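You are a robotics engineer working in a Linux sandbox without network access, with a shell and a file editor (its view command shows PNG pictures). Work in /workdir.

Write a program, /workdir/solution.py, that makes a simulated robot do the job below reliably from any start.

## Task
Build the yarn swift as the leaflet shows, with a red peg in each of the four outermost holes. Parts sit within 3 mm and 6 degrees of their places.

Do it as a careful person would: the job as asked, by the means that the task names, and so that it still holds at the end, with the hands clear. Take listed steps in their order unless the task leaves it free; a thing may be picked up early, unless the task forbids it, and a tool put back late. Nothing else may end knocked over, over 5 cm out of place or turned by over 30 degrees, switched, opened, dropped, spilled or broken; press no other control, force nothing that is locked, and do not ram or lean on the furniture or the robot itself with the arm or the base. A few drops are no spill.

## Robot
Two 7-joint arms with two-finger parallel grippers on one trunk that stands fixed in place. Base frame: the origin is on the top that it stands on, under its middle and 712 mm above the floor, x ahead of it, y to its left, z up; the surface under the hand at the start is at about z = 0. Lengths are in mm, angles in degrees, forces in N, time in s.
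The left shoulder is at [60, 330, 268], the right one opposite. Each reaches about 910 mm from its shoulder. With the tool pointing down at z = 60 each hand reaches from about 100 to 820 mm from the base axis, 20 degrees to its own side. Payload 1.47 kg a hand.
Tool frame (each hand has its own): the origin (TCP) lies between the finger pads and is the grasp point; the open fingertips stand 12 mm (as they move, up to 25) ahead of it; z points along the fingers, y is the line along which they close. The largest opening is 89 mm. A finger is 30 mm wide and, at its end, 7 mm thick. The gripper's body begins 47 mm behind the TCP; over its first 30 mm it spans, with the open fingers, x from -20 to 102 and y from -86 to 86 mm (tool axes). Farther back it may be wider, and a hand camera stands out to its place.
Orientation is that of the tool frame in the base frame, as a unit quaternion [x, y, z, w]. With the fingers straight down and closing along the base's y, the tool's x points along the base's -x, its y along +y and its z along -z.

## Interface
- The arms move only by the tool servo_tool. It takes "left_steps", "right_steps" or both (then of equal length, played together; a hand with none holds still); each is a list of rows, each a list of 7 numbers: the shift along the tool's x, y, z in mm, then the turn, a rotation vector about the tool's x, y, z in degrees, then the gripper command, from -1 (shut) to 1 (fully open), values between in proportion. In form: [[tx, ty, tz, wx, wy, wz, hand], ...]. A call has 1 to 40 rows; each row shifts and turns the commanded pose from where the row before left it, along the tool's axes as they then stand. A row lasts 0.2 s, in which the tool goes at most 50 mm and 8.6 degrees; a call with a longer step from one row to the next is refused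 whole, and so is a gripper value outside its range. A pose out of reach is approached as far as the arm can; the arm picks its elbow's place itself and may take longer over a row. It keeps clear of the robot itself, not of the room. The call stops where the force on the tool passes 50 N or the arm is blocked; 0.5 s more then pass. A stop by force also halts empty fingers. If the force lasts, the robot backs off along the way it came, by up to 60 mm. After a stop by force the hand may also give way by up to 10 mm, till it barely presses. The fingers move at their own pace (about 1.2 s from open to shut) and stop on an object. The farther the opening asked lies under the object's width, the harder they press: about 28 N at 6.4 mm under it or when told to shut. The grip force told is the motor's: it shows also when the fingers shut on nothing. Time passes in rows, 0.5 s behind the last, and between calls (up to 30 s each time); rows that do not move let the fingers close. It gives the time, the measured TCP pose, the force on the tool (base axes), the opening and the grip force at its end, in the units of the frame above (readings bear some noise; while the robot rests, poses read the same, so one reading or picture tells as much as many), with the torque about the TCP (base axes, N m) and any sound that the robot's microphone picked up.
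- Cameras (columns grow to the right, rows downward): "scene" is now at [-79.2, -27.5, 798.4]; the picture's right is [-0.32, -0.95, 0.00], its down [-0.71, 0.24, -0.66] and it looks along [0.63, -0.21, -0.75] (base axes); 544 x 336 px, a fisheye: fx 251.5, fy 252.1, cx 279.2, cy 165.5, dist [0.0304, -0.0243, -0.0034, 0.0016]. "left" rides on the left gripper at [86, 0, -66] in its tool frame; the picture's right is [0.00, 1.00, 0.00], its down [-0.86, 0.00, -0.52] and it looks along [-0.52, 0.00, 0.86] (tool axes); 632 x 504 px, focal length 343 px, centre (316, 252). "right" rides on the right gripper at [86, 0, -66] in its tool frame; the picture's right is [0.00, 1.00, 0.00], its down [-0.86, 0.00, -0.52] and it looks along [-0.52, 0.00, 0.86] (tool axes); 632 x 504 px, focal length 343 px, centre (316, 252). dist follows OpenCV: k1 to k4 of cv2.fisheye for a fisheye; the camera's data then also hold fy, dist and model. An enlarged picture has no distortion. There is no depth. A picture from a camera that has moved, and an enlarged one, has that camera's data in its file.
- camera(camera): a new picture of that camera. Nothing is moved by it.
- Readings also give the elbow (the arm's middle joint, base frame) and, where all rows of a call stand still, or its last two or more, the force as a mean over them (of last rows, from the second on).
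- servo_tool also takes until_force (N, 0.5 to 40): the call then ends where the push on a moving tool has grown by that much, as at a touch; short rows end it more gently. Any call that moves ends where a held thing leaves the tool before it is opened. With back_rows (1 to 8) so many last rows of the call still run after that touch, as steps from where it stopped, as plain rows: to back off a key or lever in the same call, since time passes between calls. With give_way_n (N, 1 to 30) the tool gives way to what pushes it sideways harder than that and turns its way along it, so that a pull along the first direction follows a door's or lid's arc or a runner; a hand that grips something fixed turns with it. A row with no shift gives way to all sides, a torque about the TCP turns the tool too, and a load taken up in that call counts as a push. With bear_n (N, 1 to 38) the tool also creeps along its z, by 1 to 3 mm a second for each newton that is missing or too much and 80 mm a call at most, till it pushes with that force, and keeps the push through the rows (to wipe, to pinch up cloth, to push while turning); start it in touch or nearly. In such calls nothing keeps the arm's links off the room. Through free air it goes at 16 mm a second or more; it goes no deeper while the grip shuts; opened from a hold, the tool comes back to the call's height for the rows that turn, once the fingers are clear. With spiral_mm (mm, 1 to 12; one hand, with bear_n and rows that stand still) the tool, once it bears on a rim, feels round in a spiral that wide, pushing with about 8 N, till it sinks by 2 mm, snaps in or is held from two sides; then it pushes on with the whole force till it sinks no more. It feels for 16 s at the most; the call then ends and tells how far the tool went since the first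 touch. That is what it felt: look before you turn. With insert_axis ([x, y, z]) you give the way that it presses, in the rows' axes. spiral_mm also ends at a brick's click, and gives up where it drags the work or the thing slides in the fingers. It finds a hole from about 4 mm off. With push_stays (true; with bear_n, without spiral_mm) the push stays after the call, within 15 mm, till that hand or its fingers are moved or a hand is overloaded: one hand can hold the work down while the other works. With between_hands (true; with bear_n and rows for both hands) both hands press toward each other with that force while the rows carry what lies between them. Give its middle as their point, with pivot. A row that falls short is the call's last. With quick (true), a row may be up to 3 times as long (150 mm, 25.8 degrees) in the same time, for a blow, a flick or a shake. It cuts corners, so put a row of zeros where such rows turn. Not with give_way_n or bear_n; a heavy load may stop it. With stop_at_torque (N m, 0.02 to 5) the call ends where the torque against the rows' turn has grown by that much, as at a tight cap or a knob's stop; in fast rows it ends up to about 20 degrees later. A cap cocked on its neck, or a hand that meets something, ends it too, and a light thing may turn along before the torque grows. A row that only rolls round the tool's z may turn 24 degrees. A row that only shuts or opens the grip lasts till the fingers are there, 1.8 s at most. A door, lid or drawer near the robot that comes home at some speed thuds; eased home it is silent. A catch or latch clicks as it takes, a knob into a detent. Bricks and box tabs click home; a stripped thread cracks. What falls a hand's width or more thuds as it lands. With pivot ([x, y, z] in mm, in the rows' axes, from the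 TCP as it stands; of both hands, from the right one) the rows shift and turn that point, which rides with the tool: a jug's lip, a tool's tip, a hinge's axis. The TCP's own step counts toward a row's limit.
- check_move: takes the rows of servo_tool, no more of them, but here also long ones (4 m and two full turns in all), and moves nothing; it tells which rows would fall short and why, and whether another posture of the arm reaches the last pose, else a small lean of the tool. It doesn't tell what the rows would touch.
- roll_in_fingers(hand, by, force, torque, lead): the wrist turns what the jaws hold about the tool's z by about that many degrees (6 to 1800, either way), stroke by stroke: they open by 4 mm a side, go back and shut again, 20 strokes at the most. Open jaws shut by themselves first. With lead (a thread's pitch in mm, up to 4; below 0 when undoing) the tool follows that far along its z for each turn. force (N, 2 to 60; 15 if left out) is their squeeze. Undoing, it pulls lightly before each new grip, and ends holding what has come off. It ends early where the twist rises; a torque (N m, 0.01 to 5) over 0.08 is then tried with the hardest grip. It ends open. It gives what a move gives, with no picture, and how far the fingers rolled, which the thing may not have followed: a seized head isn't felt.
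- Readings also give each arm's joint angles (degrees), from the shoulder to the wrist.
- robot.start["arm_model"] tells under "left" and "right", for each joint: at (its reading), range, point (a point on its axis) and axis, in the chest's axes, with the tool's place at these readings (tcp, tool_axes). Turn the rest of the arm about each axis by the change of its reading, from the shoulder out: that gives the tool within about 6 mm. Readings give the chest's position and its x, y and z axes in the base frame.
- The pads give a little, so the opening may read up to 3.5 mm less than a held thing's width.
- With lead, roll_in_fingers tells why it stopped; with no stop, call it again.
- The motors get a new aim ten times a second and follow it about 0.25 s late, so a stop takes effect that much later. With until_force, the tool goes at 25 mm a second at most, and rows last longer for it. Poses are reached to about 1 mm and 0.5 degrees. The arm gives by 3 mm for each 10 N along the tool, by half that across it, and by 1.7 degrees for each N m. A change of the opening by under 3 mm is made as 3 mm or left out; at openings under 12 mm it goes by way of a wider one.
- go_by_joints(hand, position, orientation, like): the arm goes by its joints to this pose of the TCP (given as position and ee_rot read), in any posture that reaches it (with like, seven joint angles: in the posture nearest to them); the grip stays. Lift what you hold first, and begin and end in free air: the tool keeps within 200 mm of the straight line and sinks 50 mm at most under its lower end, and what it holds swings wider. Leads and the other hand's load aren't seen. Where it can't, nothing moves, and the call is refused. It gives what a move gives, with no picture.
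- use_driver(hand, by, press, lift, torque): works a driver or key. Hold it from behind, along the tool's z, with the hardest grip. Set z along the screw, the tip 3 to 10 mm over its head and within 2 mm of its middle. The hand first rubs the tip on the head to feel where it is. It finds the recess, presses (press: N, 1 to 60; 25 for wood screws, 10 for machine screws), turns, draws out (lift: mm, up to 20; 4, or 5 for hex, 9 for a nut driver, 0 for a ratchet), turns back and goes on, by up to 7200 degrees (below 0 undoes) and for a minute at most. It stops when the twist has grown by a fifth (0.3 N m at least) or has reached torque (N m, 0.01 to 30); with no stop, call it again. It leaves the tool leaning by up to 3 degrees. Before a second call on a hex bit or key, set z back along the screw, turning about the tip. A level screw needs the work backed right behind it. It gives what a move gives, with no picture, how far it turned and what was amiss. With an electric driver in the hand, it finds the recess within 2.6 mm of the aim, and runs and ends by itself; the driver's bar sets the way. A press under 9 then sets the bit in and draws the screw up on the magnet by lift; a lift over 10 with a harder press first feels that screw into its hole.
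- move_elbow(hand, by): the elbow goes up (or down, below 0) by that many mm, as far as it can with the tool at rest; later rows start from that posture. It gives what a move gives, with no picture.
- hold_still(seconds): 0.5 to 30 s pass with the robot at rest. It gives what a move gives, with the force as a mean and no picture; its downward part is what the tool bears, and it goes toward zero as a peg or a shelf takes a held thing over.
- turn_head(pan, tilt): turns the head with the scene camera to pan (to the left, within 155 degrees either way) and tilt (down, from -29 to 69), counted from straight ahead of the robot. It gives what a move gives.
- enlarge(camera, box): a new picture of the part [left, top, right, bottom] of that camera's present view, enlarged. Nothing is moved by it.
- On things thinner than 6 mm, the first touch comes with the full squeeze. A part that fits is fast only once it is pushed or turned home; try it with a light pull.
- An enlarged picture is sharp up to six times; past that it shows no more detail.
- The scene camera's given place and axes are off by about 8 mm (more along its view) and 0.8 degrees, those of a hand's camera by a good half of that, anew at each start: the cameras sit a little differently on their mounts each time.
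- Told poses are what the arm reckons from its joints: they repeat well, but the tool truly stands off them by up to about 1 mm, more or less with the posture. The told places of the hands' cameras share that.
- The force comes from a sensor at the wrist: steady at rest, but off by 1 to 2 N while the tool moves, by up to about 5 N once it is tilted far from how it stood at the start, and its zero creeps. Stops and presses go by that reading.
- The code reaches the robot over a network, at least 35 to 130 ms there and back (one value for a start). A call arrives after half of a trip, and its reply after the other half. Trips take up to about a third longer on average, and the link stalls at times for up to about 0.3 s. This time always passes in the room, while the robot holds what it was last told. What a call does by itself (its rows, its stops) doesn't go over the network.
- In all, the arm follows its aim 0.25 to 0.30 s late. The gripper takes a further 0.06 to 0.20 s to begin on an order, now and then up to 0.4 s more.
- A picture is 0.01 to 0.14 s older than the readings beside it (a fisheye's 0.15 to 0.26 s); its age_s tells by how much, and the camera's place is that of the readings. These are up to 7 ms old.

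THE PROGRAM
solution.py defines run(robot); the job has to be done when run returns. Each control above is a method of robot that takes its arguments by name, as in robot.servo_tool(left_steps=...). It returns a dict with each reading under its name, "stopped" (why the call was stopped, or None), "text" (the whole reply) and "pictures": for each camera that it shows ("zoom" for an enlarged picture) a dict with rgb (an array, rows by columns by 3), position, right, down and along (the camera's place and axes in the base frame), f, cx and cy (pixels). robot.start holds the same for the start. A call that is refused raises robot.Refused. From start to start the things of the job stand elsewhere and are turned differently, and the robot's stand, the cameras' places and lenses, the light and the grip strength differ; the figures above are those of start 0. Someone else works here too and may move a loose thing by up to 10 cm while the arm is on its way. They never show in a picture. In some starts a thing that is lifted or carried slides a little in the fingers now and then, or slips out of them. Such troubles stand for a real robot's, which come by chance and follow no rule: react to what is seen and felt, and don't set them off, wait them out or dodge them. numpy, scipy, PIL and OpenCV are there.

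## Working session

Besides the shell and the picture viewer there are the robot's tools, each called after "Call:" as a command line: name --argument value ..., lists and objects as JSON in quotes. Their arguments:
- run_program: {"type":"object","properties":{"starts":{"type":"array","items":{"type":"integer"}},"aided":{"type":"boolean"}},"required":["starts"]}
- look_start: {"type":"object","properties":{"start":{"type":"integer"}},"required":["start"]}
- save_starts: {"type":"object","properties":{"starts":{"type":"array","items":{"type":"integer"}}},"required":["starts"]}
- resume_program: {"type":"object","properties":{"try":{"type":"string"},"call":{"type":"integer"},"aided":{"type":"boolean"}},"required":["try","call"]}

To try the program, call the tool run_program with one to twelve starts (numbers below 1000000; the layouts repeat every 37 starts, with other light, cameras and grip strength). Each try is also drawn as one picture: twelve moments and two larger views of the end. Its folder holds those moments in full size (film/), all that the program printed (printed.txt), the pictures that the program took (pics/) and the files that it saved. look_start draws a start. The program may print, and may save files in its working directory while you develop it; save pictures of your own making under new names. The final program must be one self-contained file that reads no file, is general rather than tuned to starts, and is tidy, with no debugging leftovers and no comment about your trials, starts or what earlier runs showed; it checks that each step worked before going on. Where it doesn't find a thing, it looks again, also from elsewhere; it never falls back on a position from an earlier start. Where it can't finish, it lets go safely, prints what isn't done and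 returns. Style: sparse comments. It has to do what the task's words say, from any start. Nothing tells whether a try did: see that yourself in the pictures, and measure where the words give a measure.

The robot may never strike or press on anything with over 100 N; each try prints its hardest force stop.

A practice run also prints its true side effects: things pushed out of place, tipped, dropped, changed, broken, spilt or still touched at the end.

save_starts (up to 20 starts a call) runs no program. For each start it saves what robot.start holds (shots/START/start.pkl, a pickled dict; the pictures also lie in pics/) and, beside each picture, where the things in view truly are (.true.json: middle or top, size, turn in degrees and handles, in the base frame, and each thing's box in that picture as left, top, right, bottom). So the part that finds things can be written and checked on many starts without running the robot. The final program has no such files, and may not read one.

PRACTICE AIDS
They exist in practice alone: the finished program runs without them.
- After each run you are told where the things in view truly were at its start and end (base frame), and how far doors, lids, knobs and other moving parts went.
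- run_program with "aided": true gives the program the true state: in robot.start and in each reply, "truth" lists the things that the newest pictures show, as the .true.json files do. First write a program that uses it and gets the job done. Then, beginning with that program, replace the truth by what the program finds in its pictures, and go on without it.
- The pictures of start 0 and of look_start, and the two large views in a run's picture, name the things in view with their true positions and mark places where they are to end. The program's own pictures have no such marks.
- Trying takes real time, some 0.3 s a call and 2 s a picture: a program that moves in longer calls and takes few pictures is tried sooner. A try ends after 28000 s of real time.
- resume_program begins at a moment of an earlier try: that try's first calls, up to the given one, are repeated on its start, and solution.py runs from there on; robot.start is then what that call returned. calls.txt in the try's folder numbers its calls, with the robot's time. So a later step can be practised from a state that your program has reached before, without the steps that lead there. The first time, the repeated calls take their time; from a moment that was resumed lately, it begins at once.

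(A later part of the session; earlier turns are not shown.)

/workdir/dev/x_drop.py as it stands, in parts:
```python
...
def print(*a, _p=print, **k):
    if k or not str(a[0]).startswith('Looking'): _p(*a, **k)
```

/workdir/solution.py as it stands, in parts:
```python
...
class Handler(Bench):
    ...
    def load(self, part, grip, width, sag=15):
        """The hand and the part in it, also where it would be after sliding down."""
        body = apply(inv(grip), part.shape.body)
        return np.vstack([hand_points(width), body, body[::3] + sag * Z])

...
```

Call:
run_program --starts '[221,222,223,224,225,226,227,228,229,230,231,232]'

```text
start 221: the program ran to its end; ended at 531 s after 376 calls; force stops 0; side effects: none; picture: runs/113_start221/film.png
truly, at the start (base frame, mm): swift cross foot middle [376.0, -15.0, 18.0], turned -117.0 degrees; swift spindle middle [255.0, -50.0, 50.0], turned -90.0 degrees; swift collar middle [227.0, -452.0, 17.0], turned -176.0 degrees; plain swift arm middle [168.0, -102.0, 15.0], turned 102.0 degrees; teal swift arm middle [150.0, -545.0, 15.0], turned -90.0 degrees; swift peg middle [255.0, -580.0, 53.0], turned -90.0 degrees; swift peg middle [255.0, -665.0, 53.0], turned -90.0 degrees; swift peg middle [345.0, -580.0, 53.0], turned -90.0 degrees; swift peg middle [345.0, -665.0, 53.0], turned -90.0 degrees; felt pen middle [612.0, -124.0, 298.0], turned 56.0 degrees; jute pouch middle [635.0, -93.0, 310.0], turned -90.0 degrees; sealed crayon case middle [625.0, 137.0, 422.0], turned -90.0 degrees; twine roll middle [624.0, -333.0, 246.0], turned -90.0 degrees; twine roll middle [624.0, -333.0, 322.0], turned -90.0 degrees; yarn swift leaflet middle [510.0, -350.0, 133.0], turned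 -90.0 degrees; twine roll middle [624.0, -397.0, 246.0], turned -90.0 degrees
truly, at the end (base frame, mm): swift cross foot middle [285.0, -350.0, 18.0], turned 180.0 degrees; swift spindle middle [285.0, -349.0, 54.0], turned -148.0 degrees; swift collar middle [286.0, -349.0, 41.0], turned -135.0 degrees; plain swift arm middle [286.0, -349.0, 61.0], turned -45.0 degrees; teal swift arm middle [285.0, -349.0, 61.0], turned 45.0 degrees; swift peg middle [402.0, -233.0, 101.0], turned -15.0 degrees; swift peg middle [402.0, -466.0, 101.0], turned -44.0 degrees; swift peg middle [168.0, -465.0, 101.0], turned -105.0 degrees; swift peg middle [170.0, -232.0, 101.0], turned 0.0 degrees; coloured pencil middle [610.0, -701.0, 308.0], turned -133.0 degrees; coloured pencil middle [610.0, -720.0, 308.0], turned -146.0 degrees; coloured pencil middle [617.0, -670.0, 307.0], turned 117.0 degrees; coloured pencil middle [616.0, -728.0, 307.0], turned -155.0 degrees; paper towel roll middle [590.0, 433.0, 302.0], turned 90.0 degrees; jute pouch middle [635.0, -692.0, 310.0], turned -90.0 degrees; coloured pencil middle [654.0, -683.0, 310.0], turned -10.0 degrees
truly, parts that move: left socket flap turns from 0 (shut) to 95 (open) degrees: -0 at the start, -0 to -0 on the way, -0 at the end
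Looking again: the collar isn't where it was seen
The yarn swift is built.

start 222: the program ran to its end; ended at 498 s after 354 calls; force stops 0; side effects: none; picture: runs/113_start222/film.png
truly, at the start (base frame, mm): swift cross foot middle [365.0, -140.0, 18.0], turned -90.0 degrees; swift spindle middle [255.0, -100.0, 50.0], turned -90.0 degrees; swift collar middle [223.0, -325.0, 17.0], turned -18.0 degrees; plain swift arm middle [150.0, -205.0, 15.0], turned -90.0 degrees; teal swift arm middle [150.0, -595.0, 15.0], turned -90.0 degrees; swift peg middle [255.0, -630.0, 53.0], turned -90.0 degrees; swift peg middle [255.0, -715.0, 53.0], turned -90.0 degrees; swift peg middle [345.0, -630.0, 53.0], turned -90.0 degrees; swift peg middle [345.0, -715.0, 53.0], turned -90.0 degrees; felt pen middle [613.0, -114.0, 298.0], turned -100.0 degrees; felt pen middle [612.0, -130.0, 302.0], turned -99.0 degrees; felt pen middle [612.0, -145.0, 302.0], turned 50.0 degrees; jute pouch middle [635.0, -143.0, 310.0], turned -90.0 degrees; felt pen middle [612.0, -174.0, 298.0], turned 56.0 degrees; sealed crayon case middle [625.0, 87.0, 422.0], turned -90.0 degrees; twine roll middle [624.0, -383.0, 246.0], turned -90.0 degrees
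truly, at the end (base frame, mm): swift cross foot middle [284.0, -400.0, 18.0], turned 180.0 degrees; swift spindle middle [285.0, -400.0, 54.0], turned -147.0 degrees; swift collar middle [285.0, -399.0, 41.0], turned -46.0 degrees; plain swift arm middle [285.0, -399.0, 61.0], turned 135.0 degrees; teal swift arm middle [285.0, -399.0, 61.0], turned 45.0 degrees; swift peg middle [401.0, -283.0, 101.0], turned -30.0 degrees; swift peg middle [400.0, -516.0, 101.0], turned -60.0 degrees; swift peg middle [168.0, -515.0, 101.0], turned -105.0 degrees; swift peg middle [169.0, -281.0, 101.0], turned -15.0 degrees; coloured pencil middle [610.0, -713.0, 308.0], turned -167.0 degrees; coloured pencil middle [610.0, -751.0, 308.0], turned -133.0 degrees; coloured pencil middle [610.0, -770.0, 308.0], turned -146.0 degrees; coloured pencil middle [617.0, -720.0, 307.0], turned 117.0 degrees; paper towel roll middle [590.0, 383.0, 302.0], turned 90.0 degrees; coloured pencil middle [616.0, -778.0, 307.0], turned -155.0 degrees; jute pouch middle [635.0, -742.0, 310.0], turned -90.0 degrees
truly, parts that move: left socket flap turns from 0 (shut) to 95 (open) degrees: -0 at the start, -0 to -0 on the way, -0 at the end
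The yarn swift is built.

start 223: the program ran to its end; ended at 543 s after 370 calls; force stops 0; side effects: none; picture: runs/113_start223/film.png
truly, at the start (base frame, mm): swift cross foot middle [364.0, 90.0, 18.0], turned -114.0 degrees; swift collar middle [204.0, -283.0, 17.0], turned -179.0 degrees; plain swift arm middle [152.0, -70.0, 15.0], turned -105.0 degrees; teal swift arm middle [128.0, -592.0, 15.0], turned -74.0 degrees; swift peg middle [255.0, -480.0, 53.0], turned -90.0 degrees; swift peg middle [255.0, -565.0, 53.0], turned -90.0 degrees; swift peg middle [345.0, -480.0, 53.0], turned -90.0 degrees; swift peg middle [345.0, -565.0, 53.0], turned -90.0 degrees; jute pouch middle [635.0, 7.0, 310.0], turned -90.0 degrees; twine roll middle [623.0, -233.0, 322.0], turned -90.0 degrees; twine roll middle [623.0, -233.0, 246.0], turned -90.0 degrees; sealed crayon case middle [625.0, 236.0, 422.0], turned -90.0 degrees; yarn swift leaflet middle [510.0, -250.0, 133.0], turned -90.0 degrees; big clear tub middle [623.0, -297.0, 296.0], turned -90.0 degrees; twine roll middle [623.0, -297.0, 322.0], turned -90.0 degrees; twine roll middle [623.0, -297.0, 246.0], turned -90.0 degrees
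truly, at the end (base frame, mm): swift cross foot middle [285.0, -250.0, 18.0], turned 180.0 degrees; swift spindle middle [285.0, -249.0, 54.0], turned -134.0 degrees; swift collar middle [285.0, -250.0, 41.0], turned -180.0 degrees; plain swift arm middle [285.0, -249.0, 61.0], turned 135.0 degrees; teal swift arm middle [285.0, -249.0, 61.0], turned 45.0 degrees; swift peg middle [401.0, -132.0, 101.0], turned -14.0 degrees; swift peg middle [169.0, -132.0, 101.0], turned 15.0 degrees; swift peg middle [401.0, -365.0, 101.0], turned -60.0 degrees; felt pen middle [612.0, 5.0, 302.0], turned 50.0 degrees; felt pen middle [612.0, -24.0, 298.0], turned 56.0 degrees; paper towel roll middle [590.0, 533.0, 302.0], turned 90.0 degrees; jute pouch middle [635.0, 7.0, 310.0], turned -90.0 degrees; sealed crayon case middle [625.0, 236.0, 422.0], turned -90.0 degrees; twine roll middle [623.0, -233.0, 322.0], turned -90.0 degrees; twine roll middle [623.0, -233.0, 246.0], turned -90.0 degrees; left socket flap middle [579.0, 500.0, 4.0], turned to -0.0 degrees (shut 0.0, open 95.0)
truly, parts that move: left socket flap turns from 0 (shut) to 95 (open) degrees: -0 at the start, -0 to -0 on the way, -0 at the end
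The yarn swift is built.

start 224: the program ran to its end; ended at 625 s after 475 calls; force stops 0; side effects: none; picture: runs/113_start224/film.png
truly, at the start (base frame, mm): swift cross foot middle [328.0, -50.0, 18.0], turned 87.0 degrees; swift spindle middle [255.0, -50.0, 50.0], turned -90.0 degrees; swift collar middle [357.0, -307.0, 17.0], turned 37.0 degrees; plain swift arm middle [150.0, -155.0, 15.0], turned -90.0 degrees; teal swift arm middle [171.0, -499.0, 15.0], turned 177.0 degrees; swift peg middle [255.0, -580.0, 53.0], turned -90.0 degrees; swift peg middle [255.0, -665.0, 53.0], turned -90.0 degrees; swift peg middle [345.0, -580.0, 53.0], turned -90.0 degrees; swift peg middle [345.0, -665.0, 53.0], turned -90.0 degrees; felt pen middle [612.0, -80.0, 302.0], turned -99.0 degrees; felt pen middle [612.0, -95.0, 302.0], turned 50.0 degrees; felt pen middle [625.0, -99.0, 298.0], turned -103.0 degrees; felt pen middle [612.0, -124.0, 298.0], turned 56.0 degrees; felt pen middle [629.0, -113.0, 295.0], turned -165.0 degrees; jute pouch middle [635.0, -93.0, 310.0], turned -90.0 degrees; sealed crayon case middle [625.0, 137.0, 422.0], turned -90.0 degrees
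truly, at the end (base frame, mm): swift cross foot middle [285.0, -350.0, 18.0], turned 0.0 degrees; swift spindle middle [285.0, -350.0, 54.0], turned -149.0 degrees; swift collar middle [285.0, -350.0, 41.0], turned 45.0 degrees; plain swift arm middle [285.0, -350.0, 61.0], turned 135.0 degrees; teal swift arm middle [285.0, -350.0, 61.0], turned -135.0 degrees; swift peg middle [402.0, -233.0, 101.0], turned -14.0 degrees; swift peg middle [401.0, -467.0, 101.0], turned -44.0 degrees; swift peg middle [169.0, -467.0, 101.0], turned -113.0 degrees; swift peg middle [169.0, -233.0, 101.0], turned 0.0 degrees; coloured pencil middle [610.0, -701.0, 308.0], turned -133.0 degrees; coloured pencil middle [610.0, -720.0, 308.0], turned -146.0 degrees; coloured pencil middle [617.0, -670.0, 307.0], turned 117.0 degrees; coloured pencil middle [616.0, -728.0, 307.0], turned -155.0 degrees; paper towel roll middle [590.0, 433.0, 302.0], turned 90.0 degrees; coloured pencil middle [623.0, -714.0, 305.0], turned 143.0 degrees; jute pouch middle [635.0, -692.0, 310.0], turned -90.0 degrees
truly, parts that move: left socket flap turns from 0 (shut) to 95 (open) degrees: -0 at the start, -0 to -0 on the way, -0 at the end
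Looking again: stopped in row 14 (right hand): the held thing left the tool; the commanded pose is now the measured one
Looking again: stopped in row 4 (right hand): the held thing left the tool; the commanded pose is now the measured one
The yarn swift is built.

start 225: the program ran to its end; ended at 540 s after 381 calls; force stops 0; side effects: none; picture: runs/113_start225/film.png
truly, at the start (base frame, mm): swift cross foot middle [409.0, -17.0, 18.0], turned 111.0 degrees; swift spindle middle [255.0, -50.0, 50.0], turned -90.0 degrees; swift collar middle [325.0, -165.0, 17.0], turned -20.0 degrees; plain swift arm middle [150.0, -155.0, 15.0], turned -90.0 degrees; teal swift arm middle [130.0, -595.0, 15.0], turned 111.0 degrees; swift peg middle [255.0, -580.0, 53.0], turned -90.0 degrees; swift peg middle [255.0, -665.0, 53.0], turned -90.0 degrees; swift peg middle [345.0, -580.0, 53.0], turned -90.0 degrees; swift peg middle [345.0, -665.0, 53.0], turned -90.0 degrees; felt pen middle [612.0, -80.0, 302.0], turned -99.0 degrees; felt pen middle [612.0, -95.0, 302.0], turned 50.0 degrees; felt pen middle [625.0, -99.0, 298.0], turned -103.0 degrees; felt pen middle [612.0, -124.0, 298.0], turned 56.0 degrees; jute pouch middle [635.0, -93.0, 310.0], turned -90.0 degrees; felt pen middle [629.0, -113.0, 295.0], turned -165.0 degrees; sealed crayon case middle [625.0, 136.0, 422.0], turned -90.0 degrees
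truly, at the end (base frame, mm): swift cross foot middle [285.0, -350.0, 18.0], turned 0.0 degrees; swift spindle middle [285.0, -350.0, 54.0], turned -150.0 degrees; swift collar middle [285.0, -350.0, 41.0], turned -89.0 degrees; plain swift arm middle [285.0, -351.0, 61.0], turned 135.0 degrees; teal swift arm middle [285.0, -350.0, 61.0], turned -135.0 degrees; swift peg middle [402.0, -234.0, 101.0], turned -15.0 degrees; swift peg middle [401.0, -467.0, 101.0], turned -45.0 degrees; swift peg middle [169.0, -467.0, 101.0], turned -105.0 degrees; swift peg middle [169.0, -234.0, 101.0], turned 1.0 degrees; coloured pencil middle [610.0, -663.0, 308.0], turned -167.0 degrees; coloured pencil middle [610.0, -701.0, 308.0], turned -133.0 degrees; coloured pencil middle [610.0, -721.0, 308.0], turned -146.0 degrees; coloured pencil middle [617.0, -671.0, 307.0], turned 117.0 degrees; coloured pencil middle [616.0, -728.0, 307.0], turned -155.0 degrees; paper towel roll middle [590.0, 433.0, 302.0], turned 90.0 degrees; jute pouch middle [635.0, -692.0, 310.0], turned -90.0 degrees
truly, parts that move: left socket flap turns from 0 (shut) to 95 (open) degrees: -0 at the start, -0 to -0 on the way, -0 at the end
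Looking again: the collar isn't where it was seen
The yarn swift is built.

start 226: the program ran to its end; ended at 523 s after 380 calls; force stops 0; side effects: none; picture: runs/113_start226/film.png
truly, at the start (base frame, mm): swift cross foot middle [365.0, -90.0, 18.0], turned -90.0 degrees; swift spindle middle [255.0, -50.0, 50.0], turned -90.0 degrees; swift collar middle [303.0, 4.0, 17.0], turned 150.0 degrees; plain swift arm middle [150.0, -155.0, 15.0], turned -90.0 degrees; teal swift arm middle [150.0, -545.0, 15.0], turned -90.0 degrees; swift peg middle [255.0, -580.0, 53.0], turned -90.0 degrees; swift peg middle [255.0, -665.0, 53.0], turned -90.0 degrees; swift peg middle [345.0, -580.0, 53.0], turned -90.0 degrees; swift peg middle [345.0, -665.0, 53.0], turned -90.0 degrees; felt pen middle [613.0, -64.0, 298.0], turned -100.0 degrees; felt pen middle [612.0, -80.0, 302.0], turned -99.0 degrees; felt pen middle [612.0, -95.0, 302.0], turned 50.0 degrees; felt pen middle [612.0, -124.0, 298.0], turned 56.0 degrees; jute pouch middle [635.0, -93.0, 310.0], turned -90.0 degrees; felt pen middle [629.0, -113.0, 295.0], turned -165.0 degrees; sealed crayon case middle [625.0, 136.0, 422.0], turned -90.0 degrees
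truly, at the end (base frame, mm): swift cross foot middle [285.0, -350.0, 18.0], turned 180.0 degrees; swift spindle middle [285.0, -350.0, 54.0], turned -150.0 degrees; swift collar middle [284.0, -349.0, 41.0], turned 89.0 degrees; plain swift arm middle [285.0, -350.0, 61.0], turned 135.0 degrees; teal swift arm middle [285.0, -350.0, 61.0], turned 45.0 degrees; swift peg middle [401.0, -233.0, 101.0], turned -28.0 degrees; swift peg middle [401.0, -467.0, 101.0], turned -45.0 degrees; swift peg middle [169.0, -466.0, 101.0], turned -98.0 degrees; swift peg middle [169.0, -233.0, 101.0], turned 1.0 degrees; coloured pencil middle [610.0, -663.0, 308.0], turned -167.0 degrees; coloured pencil middle [610.0, -701.0, 308.0], turned -133.0 degrees; coloured pencil middle [610.0, -721.0, 308.0], turned -146.0 degrees; coloured pencil middle [617.0, -671.0, 307.0], turned 117.0 degrees; coloured pencil middle [616.0, -728.0, 307.0], turned -155.0 degrees; coloured pencil middle [623.0, -714.0, 305.0], turned 143.0 degrees; paper towel roll middle [590.0, 433.0, 302.0], turned 90.0 degrees
truly, parts that move: left socket flap turns from 0 (shut) to 95 (open) degrees: -0 at the start, -0 to -0 on the way, -0 at the end
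Looking again: the cross foot isn't where it was seen
The yarn swift is built.

start 227: the program ran to its end; ended at 472 s after 350 calls; force stops 0; side effects: none; picture: runs/113_start227/film.png
truly, at the start (base frame, mm): swift cross foot middle [351.0, -316.0, 18.0], turned -87.0 degrees; swift spindle middle [255.0, -50.0, 50.0], turned -90.0 degrees; swift collar middle [336.0, -27.0, 17.0], turned 8.0 degrees; plain swift arm middle [129.0, -62.0, 15.0], turned 83.0 degrees; teal swift arm middle [149.0, -589.0, 15.0], turned 73.0 degrees; swift peg middle [255.0, -580.0, 53.0], turned -90.0 degrees; swift peg middle [255.0, -665.0, 53.0], turned -90.0 degrees; swift peg middle [345.0, -580.0, 53.0], turned -90.0 degrees; swift peg middle [345.0, -665.0, 53.0], turned -90.0 degrees; felt pen middle [612.0, -124.0, 298.0], turned 56.0 degrees; jute pouch middle [635.0, -93.0, 310.0], turned -90.0 degrees; sealed crayon case middle [625.0, 136.0, 422.0], turned -90.0 degrees; twine roll middle [623.0, -333.0, 322.0], turned -90.0 degrees; twine roll middle [623.0, -333.0, 246.0], turned -90.0 degrees; yarn swift leaflet middle [510.0, -350.0, 133.0], turned -90.0 degrees; big clear tub middle [623.0, -397.0, 296.0], turned -90.0 degrees
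truly, at the end (base frame, mm): swift cross foot middle [285.0, -350.0, 18.0], turned 0.0 degrees; swift spindle middle [285.0, -350.0, 54.0], turned -146.0 degrees; swift collar middle [285.0, -350.0, 41.0], turned -45.0 degrees; plain swift arm middle [285.0, -350.0, 61.0], turned -45.0 degrees; teal swift arm middle [285.0, -350.0, 61.0], turned -135.0 degrees; swift peg middle [402.0, -235.0, 101.0], turned -15.0 degrees; swift peg middle [402.0, -467.0, 101.0], turned -44.0 degrees; swift peg middle [168.0, -466.0, 101.0], turned -105.0 degrees; swift peg middle [169.0, -234.0, 101.0], turned 1.0 degrees; coloured pencil middle [610.0, -701.0, 308.0], turned -133.0 degrees; coloured pencil middle [610.0, -721.0, 308.0], turned -146.0 degrees; coloured pencil middle [617.0, -671.0, 307.0], turned 117.0 degrees; coloured pencil middle [616.0, -728.0, 307.0], turned -155.0 degrees; paper towel roll middle [590.0, 433.0, 302.0], turned 90.0 degrees; jute pouch middle [635.0, -692.0, 310.0], turned -90.0 degrees; coloured pencil middle [654.0, -683.0, 310.0], turned -10.0 degrees
truly, parts that move: left socket flap turns from 0 (shut) to 95 (open) degrees: -0 at the start, -0 to -0 on the way, -0 at the end
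The yarn swift is built.

start 228: the program ran to its end; ended at 659 s after 462 calls; force stops 0; side effects: none; picture: runs/113_start228/film.png
truly, at the start (base frame, mm): swift cross foot middle [365.0, -90.0, 18.0], turned -90.0 degrees; swift spindle middle [255.0, -50.0, 50.0], turned -90.0 degrees; swift collar middle [261.0, -5.0, 17.0], turned 109.0 degrees; plain swift arm middle [161.0, -194.0, 15.0], turned 87.0 degrees; teal swift arm middle [162.0, -587.0, 15.0], turned 75.0 degrees; swift peg middle [255.0, -580.0, 53.0], turned -90.0 degrees; swift peg middle [255.0, -665.0, 53.0], turned -90.0 degrees; swift peg middle [345.0, -580.0, 53.0], turned -90.0 degrees; swift peg middle [345.0, -665.0, 53.0], turned -90.0 degrees; jute pouch middle [635.0, -93.0, 310.0], turned -90.0 degrees; sealed crayon case middle [625.0, 136.0, 422.0], turned -90.0 degrees; twine roll middle [623.0, -333.0, 322.0], turned -90.0 degrees; twine roll middle [623.0, -333.0, 246.0], turned -90.0 degrees; twine roll middle [623.0, -397.0, 322.0], turned -90.0 degrees; yarn swift leaflet middle [510.0, -350.0, 133.0], turned -90.0 degrees; big tub lid middle [623.0, -397.0, 394.0], turned -90.0 degrees
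truly, at the end (base frame, mm): swift cross foot middle [285.0, -350.0, 18.0], turned 180.0 degrees; swift spindle middle [285.0, -351.0, 54.0], turned -151.0 degrees; swift collar middle [285.0, -351.0, 41.0], turned 42.0 degrees; plain swift arm middle [285.0, -351.0, 61.0], turned -45.0 degrees; teal swift arm middle [285.0, -351.0, 61.0], turned -135.0 degrees; swift peg middle [402.0, -235.0, 101.0], turned -15.0 degrees; swift peg middle [401.0, -469.0, 101.0], turned -45.0 degrees; swift peg middle [168.0, -467.0, 101.0], turned -105.0 degrees; swift peg middle [169.0, -234.0, 101.0], turned 11.0 degrees; coloured pencil middle [610.0, -701.0, 308.0], turned -133.0 degrees; coloured pencil middle [610.0, -721.0, 308.0], turned -146.0 degrees; coloured pencil middle [617.0, -671.0, 307.0], turned 117.0 degrees; paper towel roll middle [590.0, 433.0, 302.0], turned 90.0 degrees; coloured pencil middle [616.0, -728.0, 307.0], turned -155.0 degrees; jute pouch middle [635.0, -692.0, 310.0], turned -90.0 degrees; coloured pencil middle [654.0, -683.0, 310.0], turned -10.0 degrees
truly, parts that move: left socket flap turns from 0 (shut) to 95 (open) degrees: -0 at the start, -0 to -0 on the way, -0 at the end
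Looking again: stopped in row 11 (right hand): the held thing left the tool; the commanded pose is now the measured one
Looking again: the plain arm can't be made out in the fingers
The yarn swift is built.

start 229: the program ran to its end; ended at 538 s after 380 calls; force stops 0; side effects: none; picture: runs/113_start229/film.png
truly, at the start (base frame, mm): swift cross foot middle [397.0, -55.0, 17.0], turned 5.0 degrees; swift spindle middle [255.0, -50.0, 50.0], turned -90.0 degrees; swift collar middle [351.0, -416.0, 17.0], turned -152.0 degrees; plain swift arm middle [154.0, -99.0, 15.0], turned 98.0 degrees; teal swift arm middle [126.0, -648.0, 15.0], turned -107.0 degrees; swift peg middle [255.0, -580.0, 53.0], turned -90.0 degrees; swift peg middle [255.0, -665.0, 53.0], turned -90.0 degrees; swift peg middle [345.0, -580.0, 53.0], turned -90.0 degrees; swift peg middle [345.0, -665.0, 53.0], turned -90.0 degrees; jute pouch middle [635.0, -93.0, 310.0], turned -90.0 degrees; twine roll middle [624.0, -333.0, 246.0], turned -90.0 degrees; twine roll middle [624.0, -333.0, 322.0], turned -90.0 degrees; sealed crayon case middle [625.0, 137.0, 422.0], turned -90.0 degrees; yarn swift leaflet middle [510.0, -350.0, 133.0], turned -90.0 degrees; twine roll middle [624.0, -397.0, 246.0], turned -90.0 degrees; big clear tub middle [624.0, -397.0, 296.0], turned -90.0 degrees
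truly, at the end (base frame, mm): swift cross foot middle [284.0, -351.0, 18.0], turned 1.0 degrees; swift spindle middle [284.0, -350.0, 54.0], turned -149.0 degrees; swift collar middle [284.0, -351.0, 41.0], turned -135.0 degrees; plain swift arm middle [284.0, -350.0, 61.0], turned -45.0 degrees; teal swift arm middle [285.0, -351.0, 61.0], turned 45.0 degrees; swift peg middle [401.0, -234.0, 101.0], turned -30.0 degrees; swift peg middle [401.0, -467.0, 101.0], turned -59.0 degrees; swift peg middle [168.0, -467.0, 101.0], turned -106.0 degrees; swift peg middle [167.0, -234.0, 101.0], turned 1.0 degrees; coloured pencil middle [610.0, -663.0, 308.0], turned -167.0 degrees; coloured pencil middle [610.0, -701.0, 308.0], turned -133.0 degrees; coloured pencil middle [617.0, -670.0, 307.0], turned 117.0 degrees; coloured pencil middle [616.0, -728.0, 307.0], turned -155.0 degrees; paper towel roll middle [590.0, 433.0, 302.0], turned 90.0 degrees; jute pouch middle [635.0, -692.0, 310.0], turned -90.0 degrees; coloured pencil middle [654.0, -683.0, 310.0], turned -10.0 degrees
truly, parts that move: left socket flap turns from 0 (shut) to 95 (open) degrees: -0 at the start, -0 to -0 on the way, -0 at the end
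The yarn swift is built.

start 230: the program ran to its end; ended at 483 s after 349 calls; force stops 0; side effects: none; picture: runs/113_start230/film.png
truly, at the start (base frame, mm): swift cross foot middle [362.0, -12.0, 18.0], turned 96.0 degrees; swift spindle middle [255.0, 0.0, 50.0], turned -90.0 degrees; swift collar middle [208.0, -365.0, 17.0], turned -13.0 degrees; plain swift arm middle [150.0, -105.0, 15.0], turned -90.0 degrees; teal swift arm middle [131.0, -577.0, 15.0], turned -116.0 degrees; swift peg middle [255.0, -530.0, 53.0], turned -90.0 degrees; swift peg middle [255.0, -615.0, 53.0], turned -90.0 degrees; swift peg middle [345.0, -615.0, 53.0], turned -90.0 degrees; felt pen middle [612.0, -45.0, 302.0], turned 50.0 degrees; felt pen middle [612.0, -74.0, 298.0], turned 56.0 degrees; felt pen middle [625.0, -49.0, 298.0], turned -103.0 degrees; felt pen middle [629.0, -63.0, 295.0], turned -165.0 degrees; jute pouch middle [635.0, -43.0, 310.0], turned -90.0 degrees; sealed crayon case middle [625.0, 187.0, 422.0], turned -90.0 degrees; twine roll middle [624.0, -283.0, 246.0], turned -90.0 degrees; twine roll middle [624.0, -283.0, 322.0], turned -90.0 degrees
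truly, at the end (base frame, mm): swift cross foot middle [285.0, -300.0, 18.0], turned 0.0 degrees; swift spindle middle [285.0, -300.0, 54.0], turned -136.0 degrees; swift collar middle [285.0, -300.0, 41.0], turned -3.0 degrees; plain swift arm middle [284.0, -300.0, 61.0], turned 135.0 degrees; teal swift arm middle [284.0, -300.0, 61.0], turned 45.0 degrees; swift peg middle [401.0, -184.0, 101.0], turned -15.0 degrees; swift peg middle [400.0, -417.0, 101.0], turned -44.0 degrees; swift peg middle [167.0, -417.0, 101.0], turned -90.0 degrees; swift peg middle [169.0, -184.0, 101.0], turned 15.0 degrees; coloured pencil middle [610.0, -651.0, 308.0], turned -133.0 degrees; coloured pencil middle [617.0, -620.0, 307.0], turned 117.0 degrees; coloured pencil middle [616.0, -678.0, 307.0], turned -155.0 degrees; paper towel roll middle [590.0, 483.0, 302.0], turned 90.0 degrees; jute pouch middle [635.0, -642.0, 310.0], turned -90.0 degrees; coloured pencil middle [654.0, -633.0, 310.0], turned -10.0 degrees; felt pen middle [612.0, -832.0, 305.0], turned -52.0 degrees
truly, parts that move: left socket flap turns from 0 (shut) to 95 (open) degrees: -0 at the start, -0 to -0 on the way, -0 at the end
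The yarn swift is built.

start 231: the program ran to its end; ended at 476 s after 346 calls; force stops 0; side effects: none; picture: runs/113_start231/film.png
truly, at the start (base frame, mm): swift cross foot middle [377.0, -281.0, 18.0], turned -91.0 degrees; swift spindle middle [255.0, -50.0, 50.0], turned -90.0 degrees; swift collar middle [244.0, -180.0, 17.0], turned -84.0 degrees; plain swift arm middle [150.0, -155.0, 15.0], turned -90.0 degrees; teal swift arm middle [138.0, -644.0, 15.0], turned 73.0 degrees; swift peg middle [255.0, -580.0, 53.0], turned -90.0 degrees; swift peg middle [255.0, -665.0, 53.0], turned -90.0 degrees; swift peg middle [345.0, -580.0, 53.0], turned -90.0 degrees; swift peg middle [345.0, -665.0, 53.0], turned -90.0 degrees; felt pen middle [613.0, -64.0, 298.0], turned -100.0 degrees; felt pen middle [612.0, -80.0, 302.0], turned -99.0 degrees; felt pen middle [623.0, -58.0, 298.0], turned 55.0 degrees; felt pen middle [612.0, -95.0, 302.0], turned 50.0 degrees; felt pen middle [625.0, -99.0, 298.0], turned -103.0 degrees; felt pen middle [612.0, -124.0, 298.0], turned 56.0 degrees; jute pouch middle [635.0, -93.0, 310.0], turned -90.0 degrees
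truly, at the end (base frame, mm): swift cross foot middle [285.0, -350.0, 18.0], turned 180.0 degrees; swift spindle middle [285.0, -350.0, 54.0], turned -149.0 degrees; swift collar middle [285.0, -350.0, 41.0], turned -135.0 degrees; plain swift arm middle [285.0, -349.0, 61.0], turned 135.0 degrees; teal swift arm middle [285.0, -349.0, 61.0], turned -136.0 degrees; swift peg middle [403.0, -234.0, 101.0], turned -15.0 degrees; swift peg middle [401.0, -466.0, 101.0], turned -44.0 degrees; swift peg middle [168.0, -465.0, 101.0], turned -105.0 degrees; swift peg middle [169.0, -232.0, 101.0], turned 0.0 degrees; coloured pencil middle [610.0, -663.0, 308.0], turned -167.0 degrees; coloured pencil middle [610.0, -701.0, 308.0], turned -133.0 degrees; coloured pencil middle [610.0, -721.0, 308.0], turned -146.0 degrees; coloured pencil middle [617.0, -671.0, 307.0], turned 117.0 degrees; coloured pencil middle [616.0, -728.0, 307.0], turned -155.0 degrees; paper towel roll middle [590.0, 433.0, 302.0], turned 90.0 degrees; jute pouch middle [635.0, -692.0, 310.0], turned -90.0 degrees
truly, parts that move: left socket flap turns from 0 (shut) to 95 (open) degrees: -0 at the start, -0 to -0 on the way, -0 at the end
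The yarn swift is built.

start 232: the program ran to its end; ended at 558 s after 421 calls; force stops 0; side effects: none; picture: runs/113_start232/film.png
truly, at the start (base frame, mm): swift cross foot middle [401.0, 547.0, 17.0], turned 0.0 degrees; swift spindle middle [255.0, 550.0, 50.0], turned -90.0 degrees; swift collar middle [267.0, 606.0, 17.0], turned 162.0 degrees; plain swift arm middle [115.0, 453.0, 15.0], turned 7.0 degrees; teal swift arm middle [219.0, -122.0, 15.0], turned -1.0 degrees; swift peg middle [255.0, 20.0, 53.0], turned -90.0 degrees; swift peg middle [255.0, -65.0, 53.0], turned -90.0 degrees; swift peg middle [345.0, 20.0, 53.0], turned -90.0 degrees; swift peg middle [345.0, -65.0, 53.0], turned -90.0 degrees; twine roll middle [624.0, 139.0, 246.0], turned -90.0 degrees; twine roll middle [624.0, 139.0, 322.0], turned -90.0 degrees; jute pouch middle [635.0, -92.0, 310.0], turned -90.0 degrees; big clear tub middle [624.0, 203.0, 296.0], turned -90.0 degrees; twine roll middle [624.0, 203.0, 246.0], turned -90.0 degrees; twine roll middle [624.0, 203.0, 322.0], turned -90.0 degrees; big tub lid middle [624.0, 203.0, 394.0], turned -90.0 degrees
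truly, at the end (base frame, mm): swift cross foot middle [285.0, 250.0, 18.0], turned 0.0 degrees; swift spindle middle [285.0, 250.0, 54.0], turned -165.0 degrees; swift collar middle [285.0, 251.0, 41.0], turned 90.0 degrees; plain swift arm middle [285.0, 251.0, 61.0], turned -44.0 degrees; teal swift arm middle [285.0, 251.0, 61.0], turned 45.0 degrees; swift peg middle [401.0, 368.0, 101.0], turned -29.0 degrees; swift peg middle [403.0, 135.0, 101.0], turned -60.0 degrees; swift peg middle [170.0, 134.0, 101.0], turned -105.0 degrees; swift peg middle [168.0, 366.0, 101.0], turned -14.0 degrees; jute pouch middle [635.0, -92.0, 310.0], turned -90.0 degrees; felt pen middle [612.0, -479.0, 296.0], turned -88.0 degrees; felt pen middle [612.0, -501.0, 296.0], turned 147.0 degrees; felt pen middle [612.0, -520.0, 296.0], turned 142.0 degrees; felt pen middle [612.0, -536.0, 300.0], turned -111.0 degrees; felt pen middle [612.0, -342.0, 301.0], turned 140.0 degrees; felt pen middle [621.0, -543.0, 296.0], turned 179.0 degrees
Looking again: the swift isn't as it was seen
The yarn swift is built.
```

```bash
cd /workdir; for s in 223 224 228 232; do cp -r runs/113_start$s keep/113_$s; done; python - <<'E'
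import cv2,glob,numpy as np
fs=sorted(glob.glob('/workdir/keep/113_223/pics/*_right.png'))[-4:]
ims=[cv2.imread(f) for f in fs]
cv2.imwrite('/tmp/m223.png',np.vstack([np.hstack(ims[:2]),np.hstack(ims[2:])]))
E
```

```text
(no output)
```

View /tmp/m223.png

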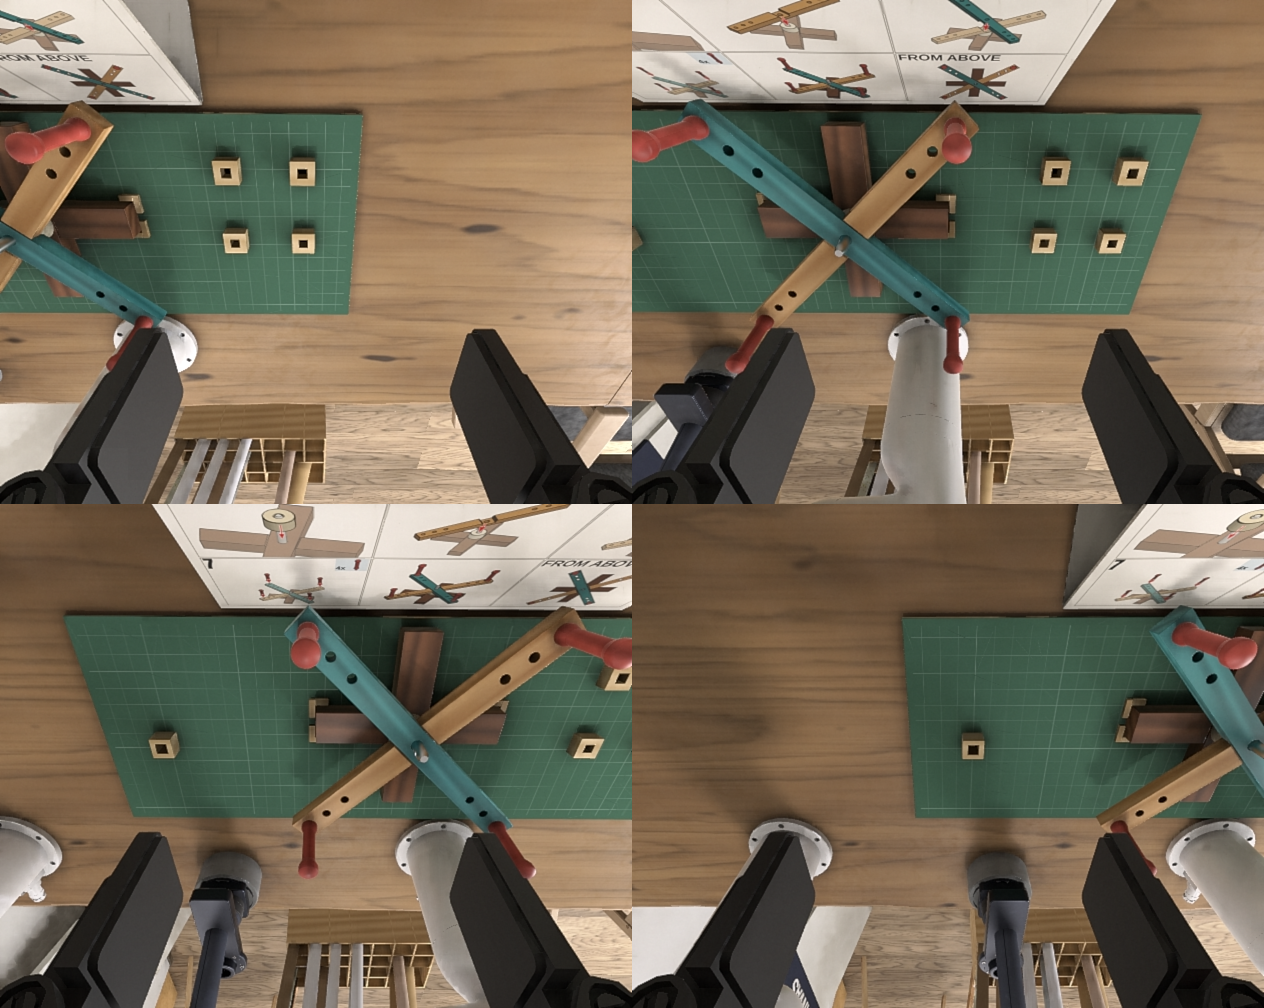

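View /workdir/runs/113_start232/film.png

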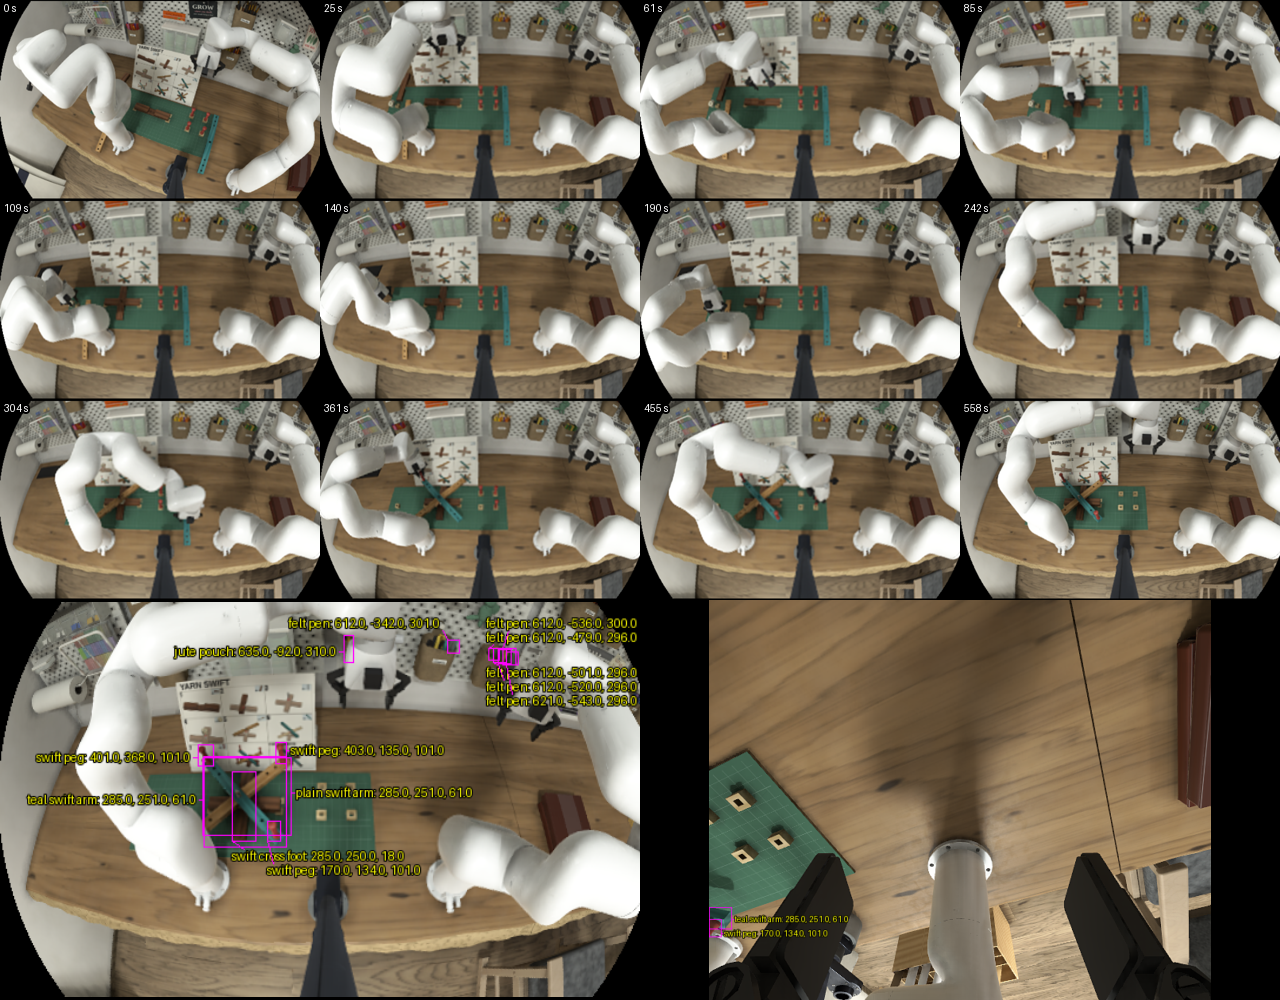

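View /workdir/runs/113_start228/film.png

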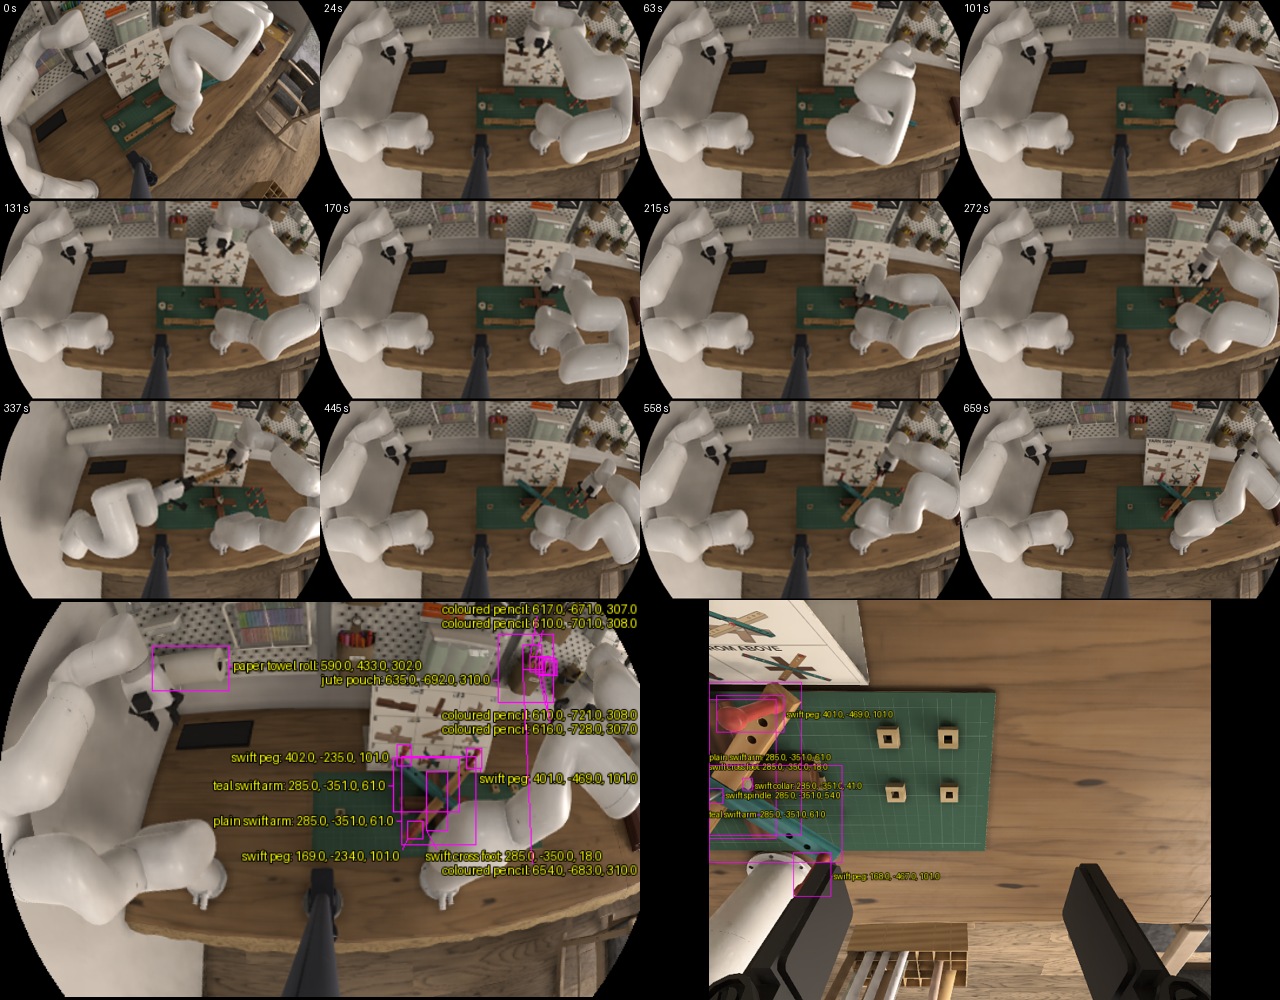

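```bash
cd /workdir; python - <<'E'
import cv2,glob,json,os,numpy as np
ims=[]
for s in (224,228):
    fs=sorted(glob.glob(f'/workdir/keep/113_{s}/pics/*_right.png'))
    z=[json.load(open(f[:-3]+'json'))['position'] for f in fs]
    hi=[p[2]>380 and p[0]>400 for p in z]
    runs=[i for i in range(8,len(fs)-4) if all(hi[i:i+4]) and not hi[i-1]]
    print(s,[os.path.basename(fs[i]) for i in runs])
    for i in runs[:2]:
        for k in (i-2,i-1,i+1,i+2):
            im=cv2.resize(cv2.imread(fs[k]),None,fx=.7,fy=.7); cv2.putText(im,f'{s}/{os.path.basename(fs[k])[:3]}',(10,25),0,.8,(0,0,255),2); ims.append(im)
cv2.imwrite('/tmp/slips.png',np.vstack([np.hstack(ims[i:i+4]) for i in range(0,len(ims),4)]))
E
cmp solution.py dev/final_113.py && echo same; python -m pyflakes solution.py 2>&1 | head; awk 'length>100' solution.py | wc -l; grep -n "#" solution.py | grep -iv "^[0-9]*:# ---" | head -30
```

```text
224 ['160_right.png', '230_right.png']
228 ['095_right.png', '221_right.png']
same
python3.13: No module named pyflakes
0
274:ARM_HEIGHT = 43  # over the middle of the feet
275:LAP_PLAY = 1.4  # how far one arm turns before it takes the other along
288:THREADED = (COLLAR, PLAIN_ARM, TEAL_ARM)  # these go over the spindle
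296:WALL_THINGS = 270  # how far beyond the middle of the board they begin
481:# log(R/G) and log(B/G) relative to the mat's: their middle, their spread, their slant.
805:        # Shifts count in tenths of a mm; what rounding takes from one row goes to the next.
855:FAINT, ENOUGH, SURE = 0.45, 0.58, 0.78  # shares of a shape's edges that the pictures bear out
904:        tilt = 8.0 if self.shape is TEAL_ARM else 5.0  # a single peg may tip it
975:        self.helping = []  # the other hand's solids, while it is over the mat
1157:            # Seen from all round, the mount error cancels out in the board's mean place.
1304:RESTING = 1.3  # a gap under a peg's shoulder that can't be told from none
1305:FINGER_ROOM = ((24, 8), (12, 6), (12, 3), (7, 1.5), (4, 1))  # spare opening, margin; best first
1447:                    # As a last resort, a fingertip may nudge the leaflet back a little.
1530:        # The spindle mirrors what is near it, so only a clearly better fit means that it moved.
1595:        # A second measure of the mouth: where the line of sight to it meets the peg's axis.
```

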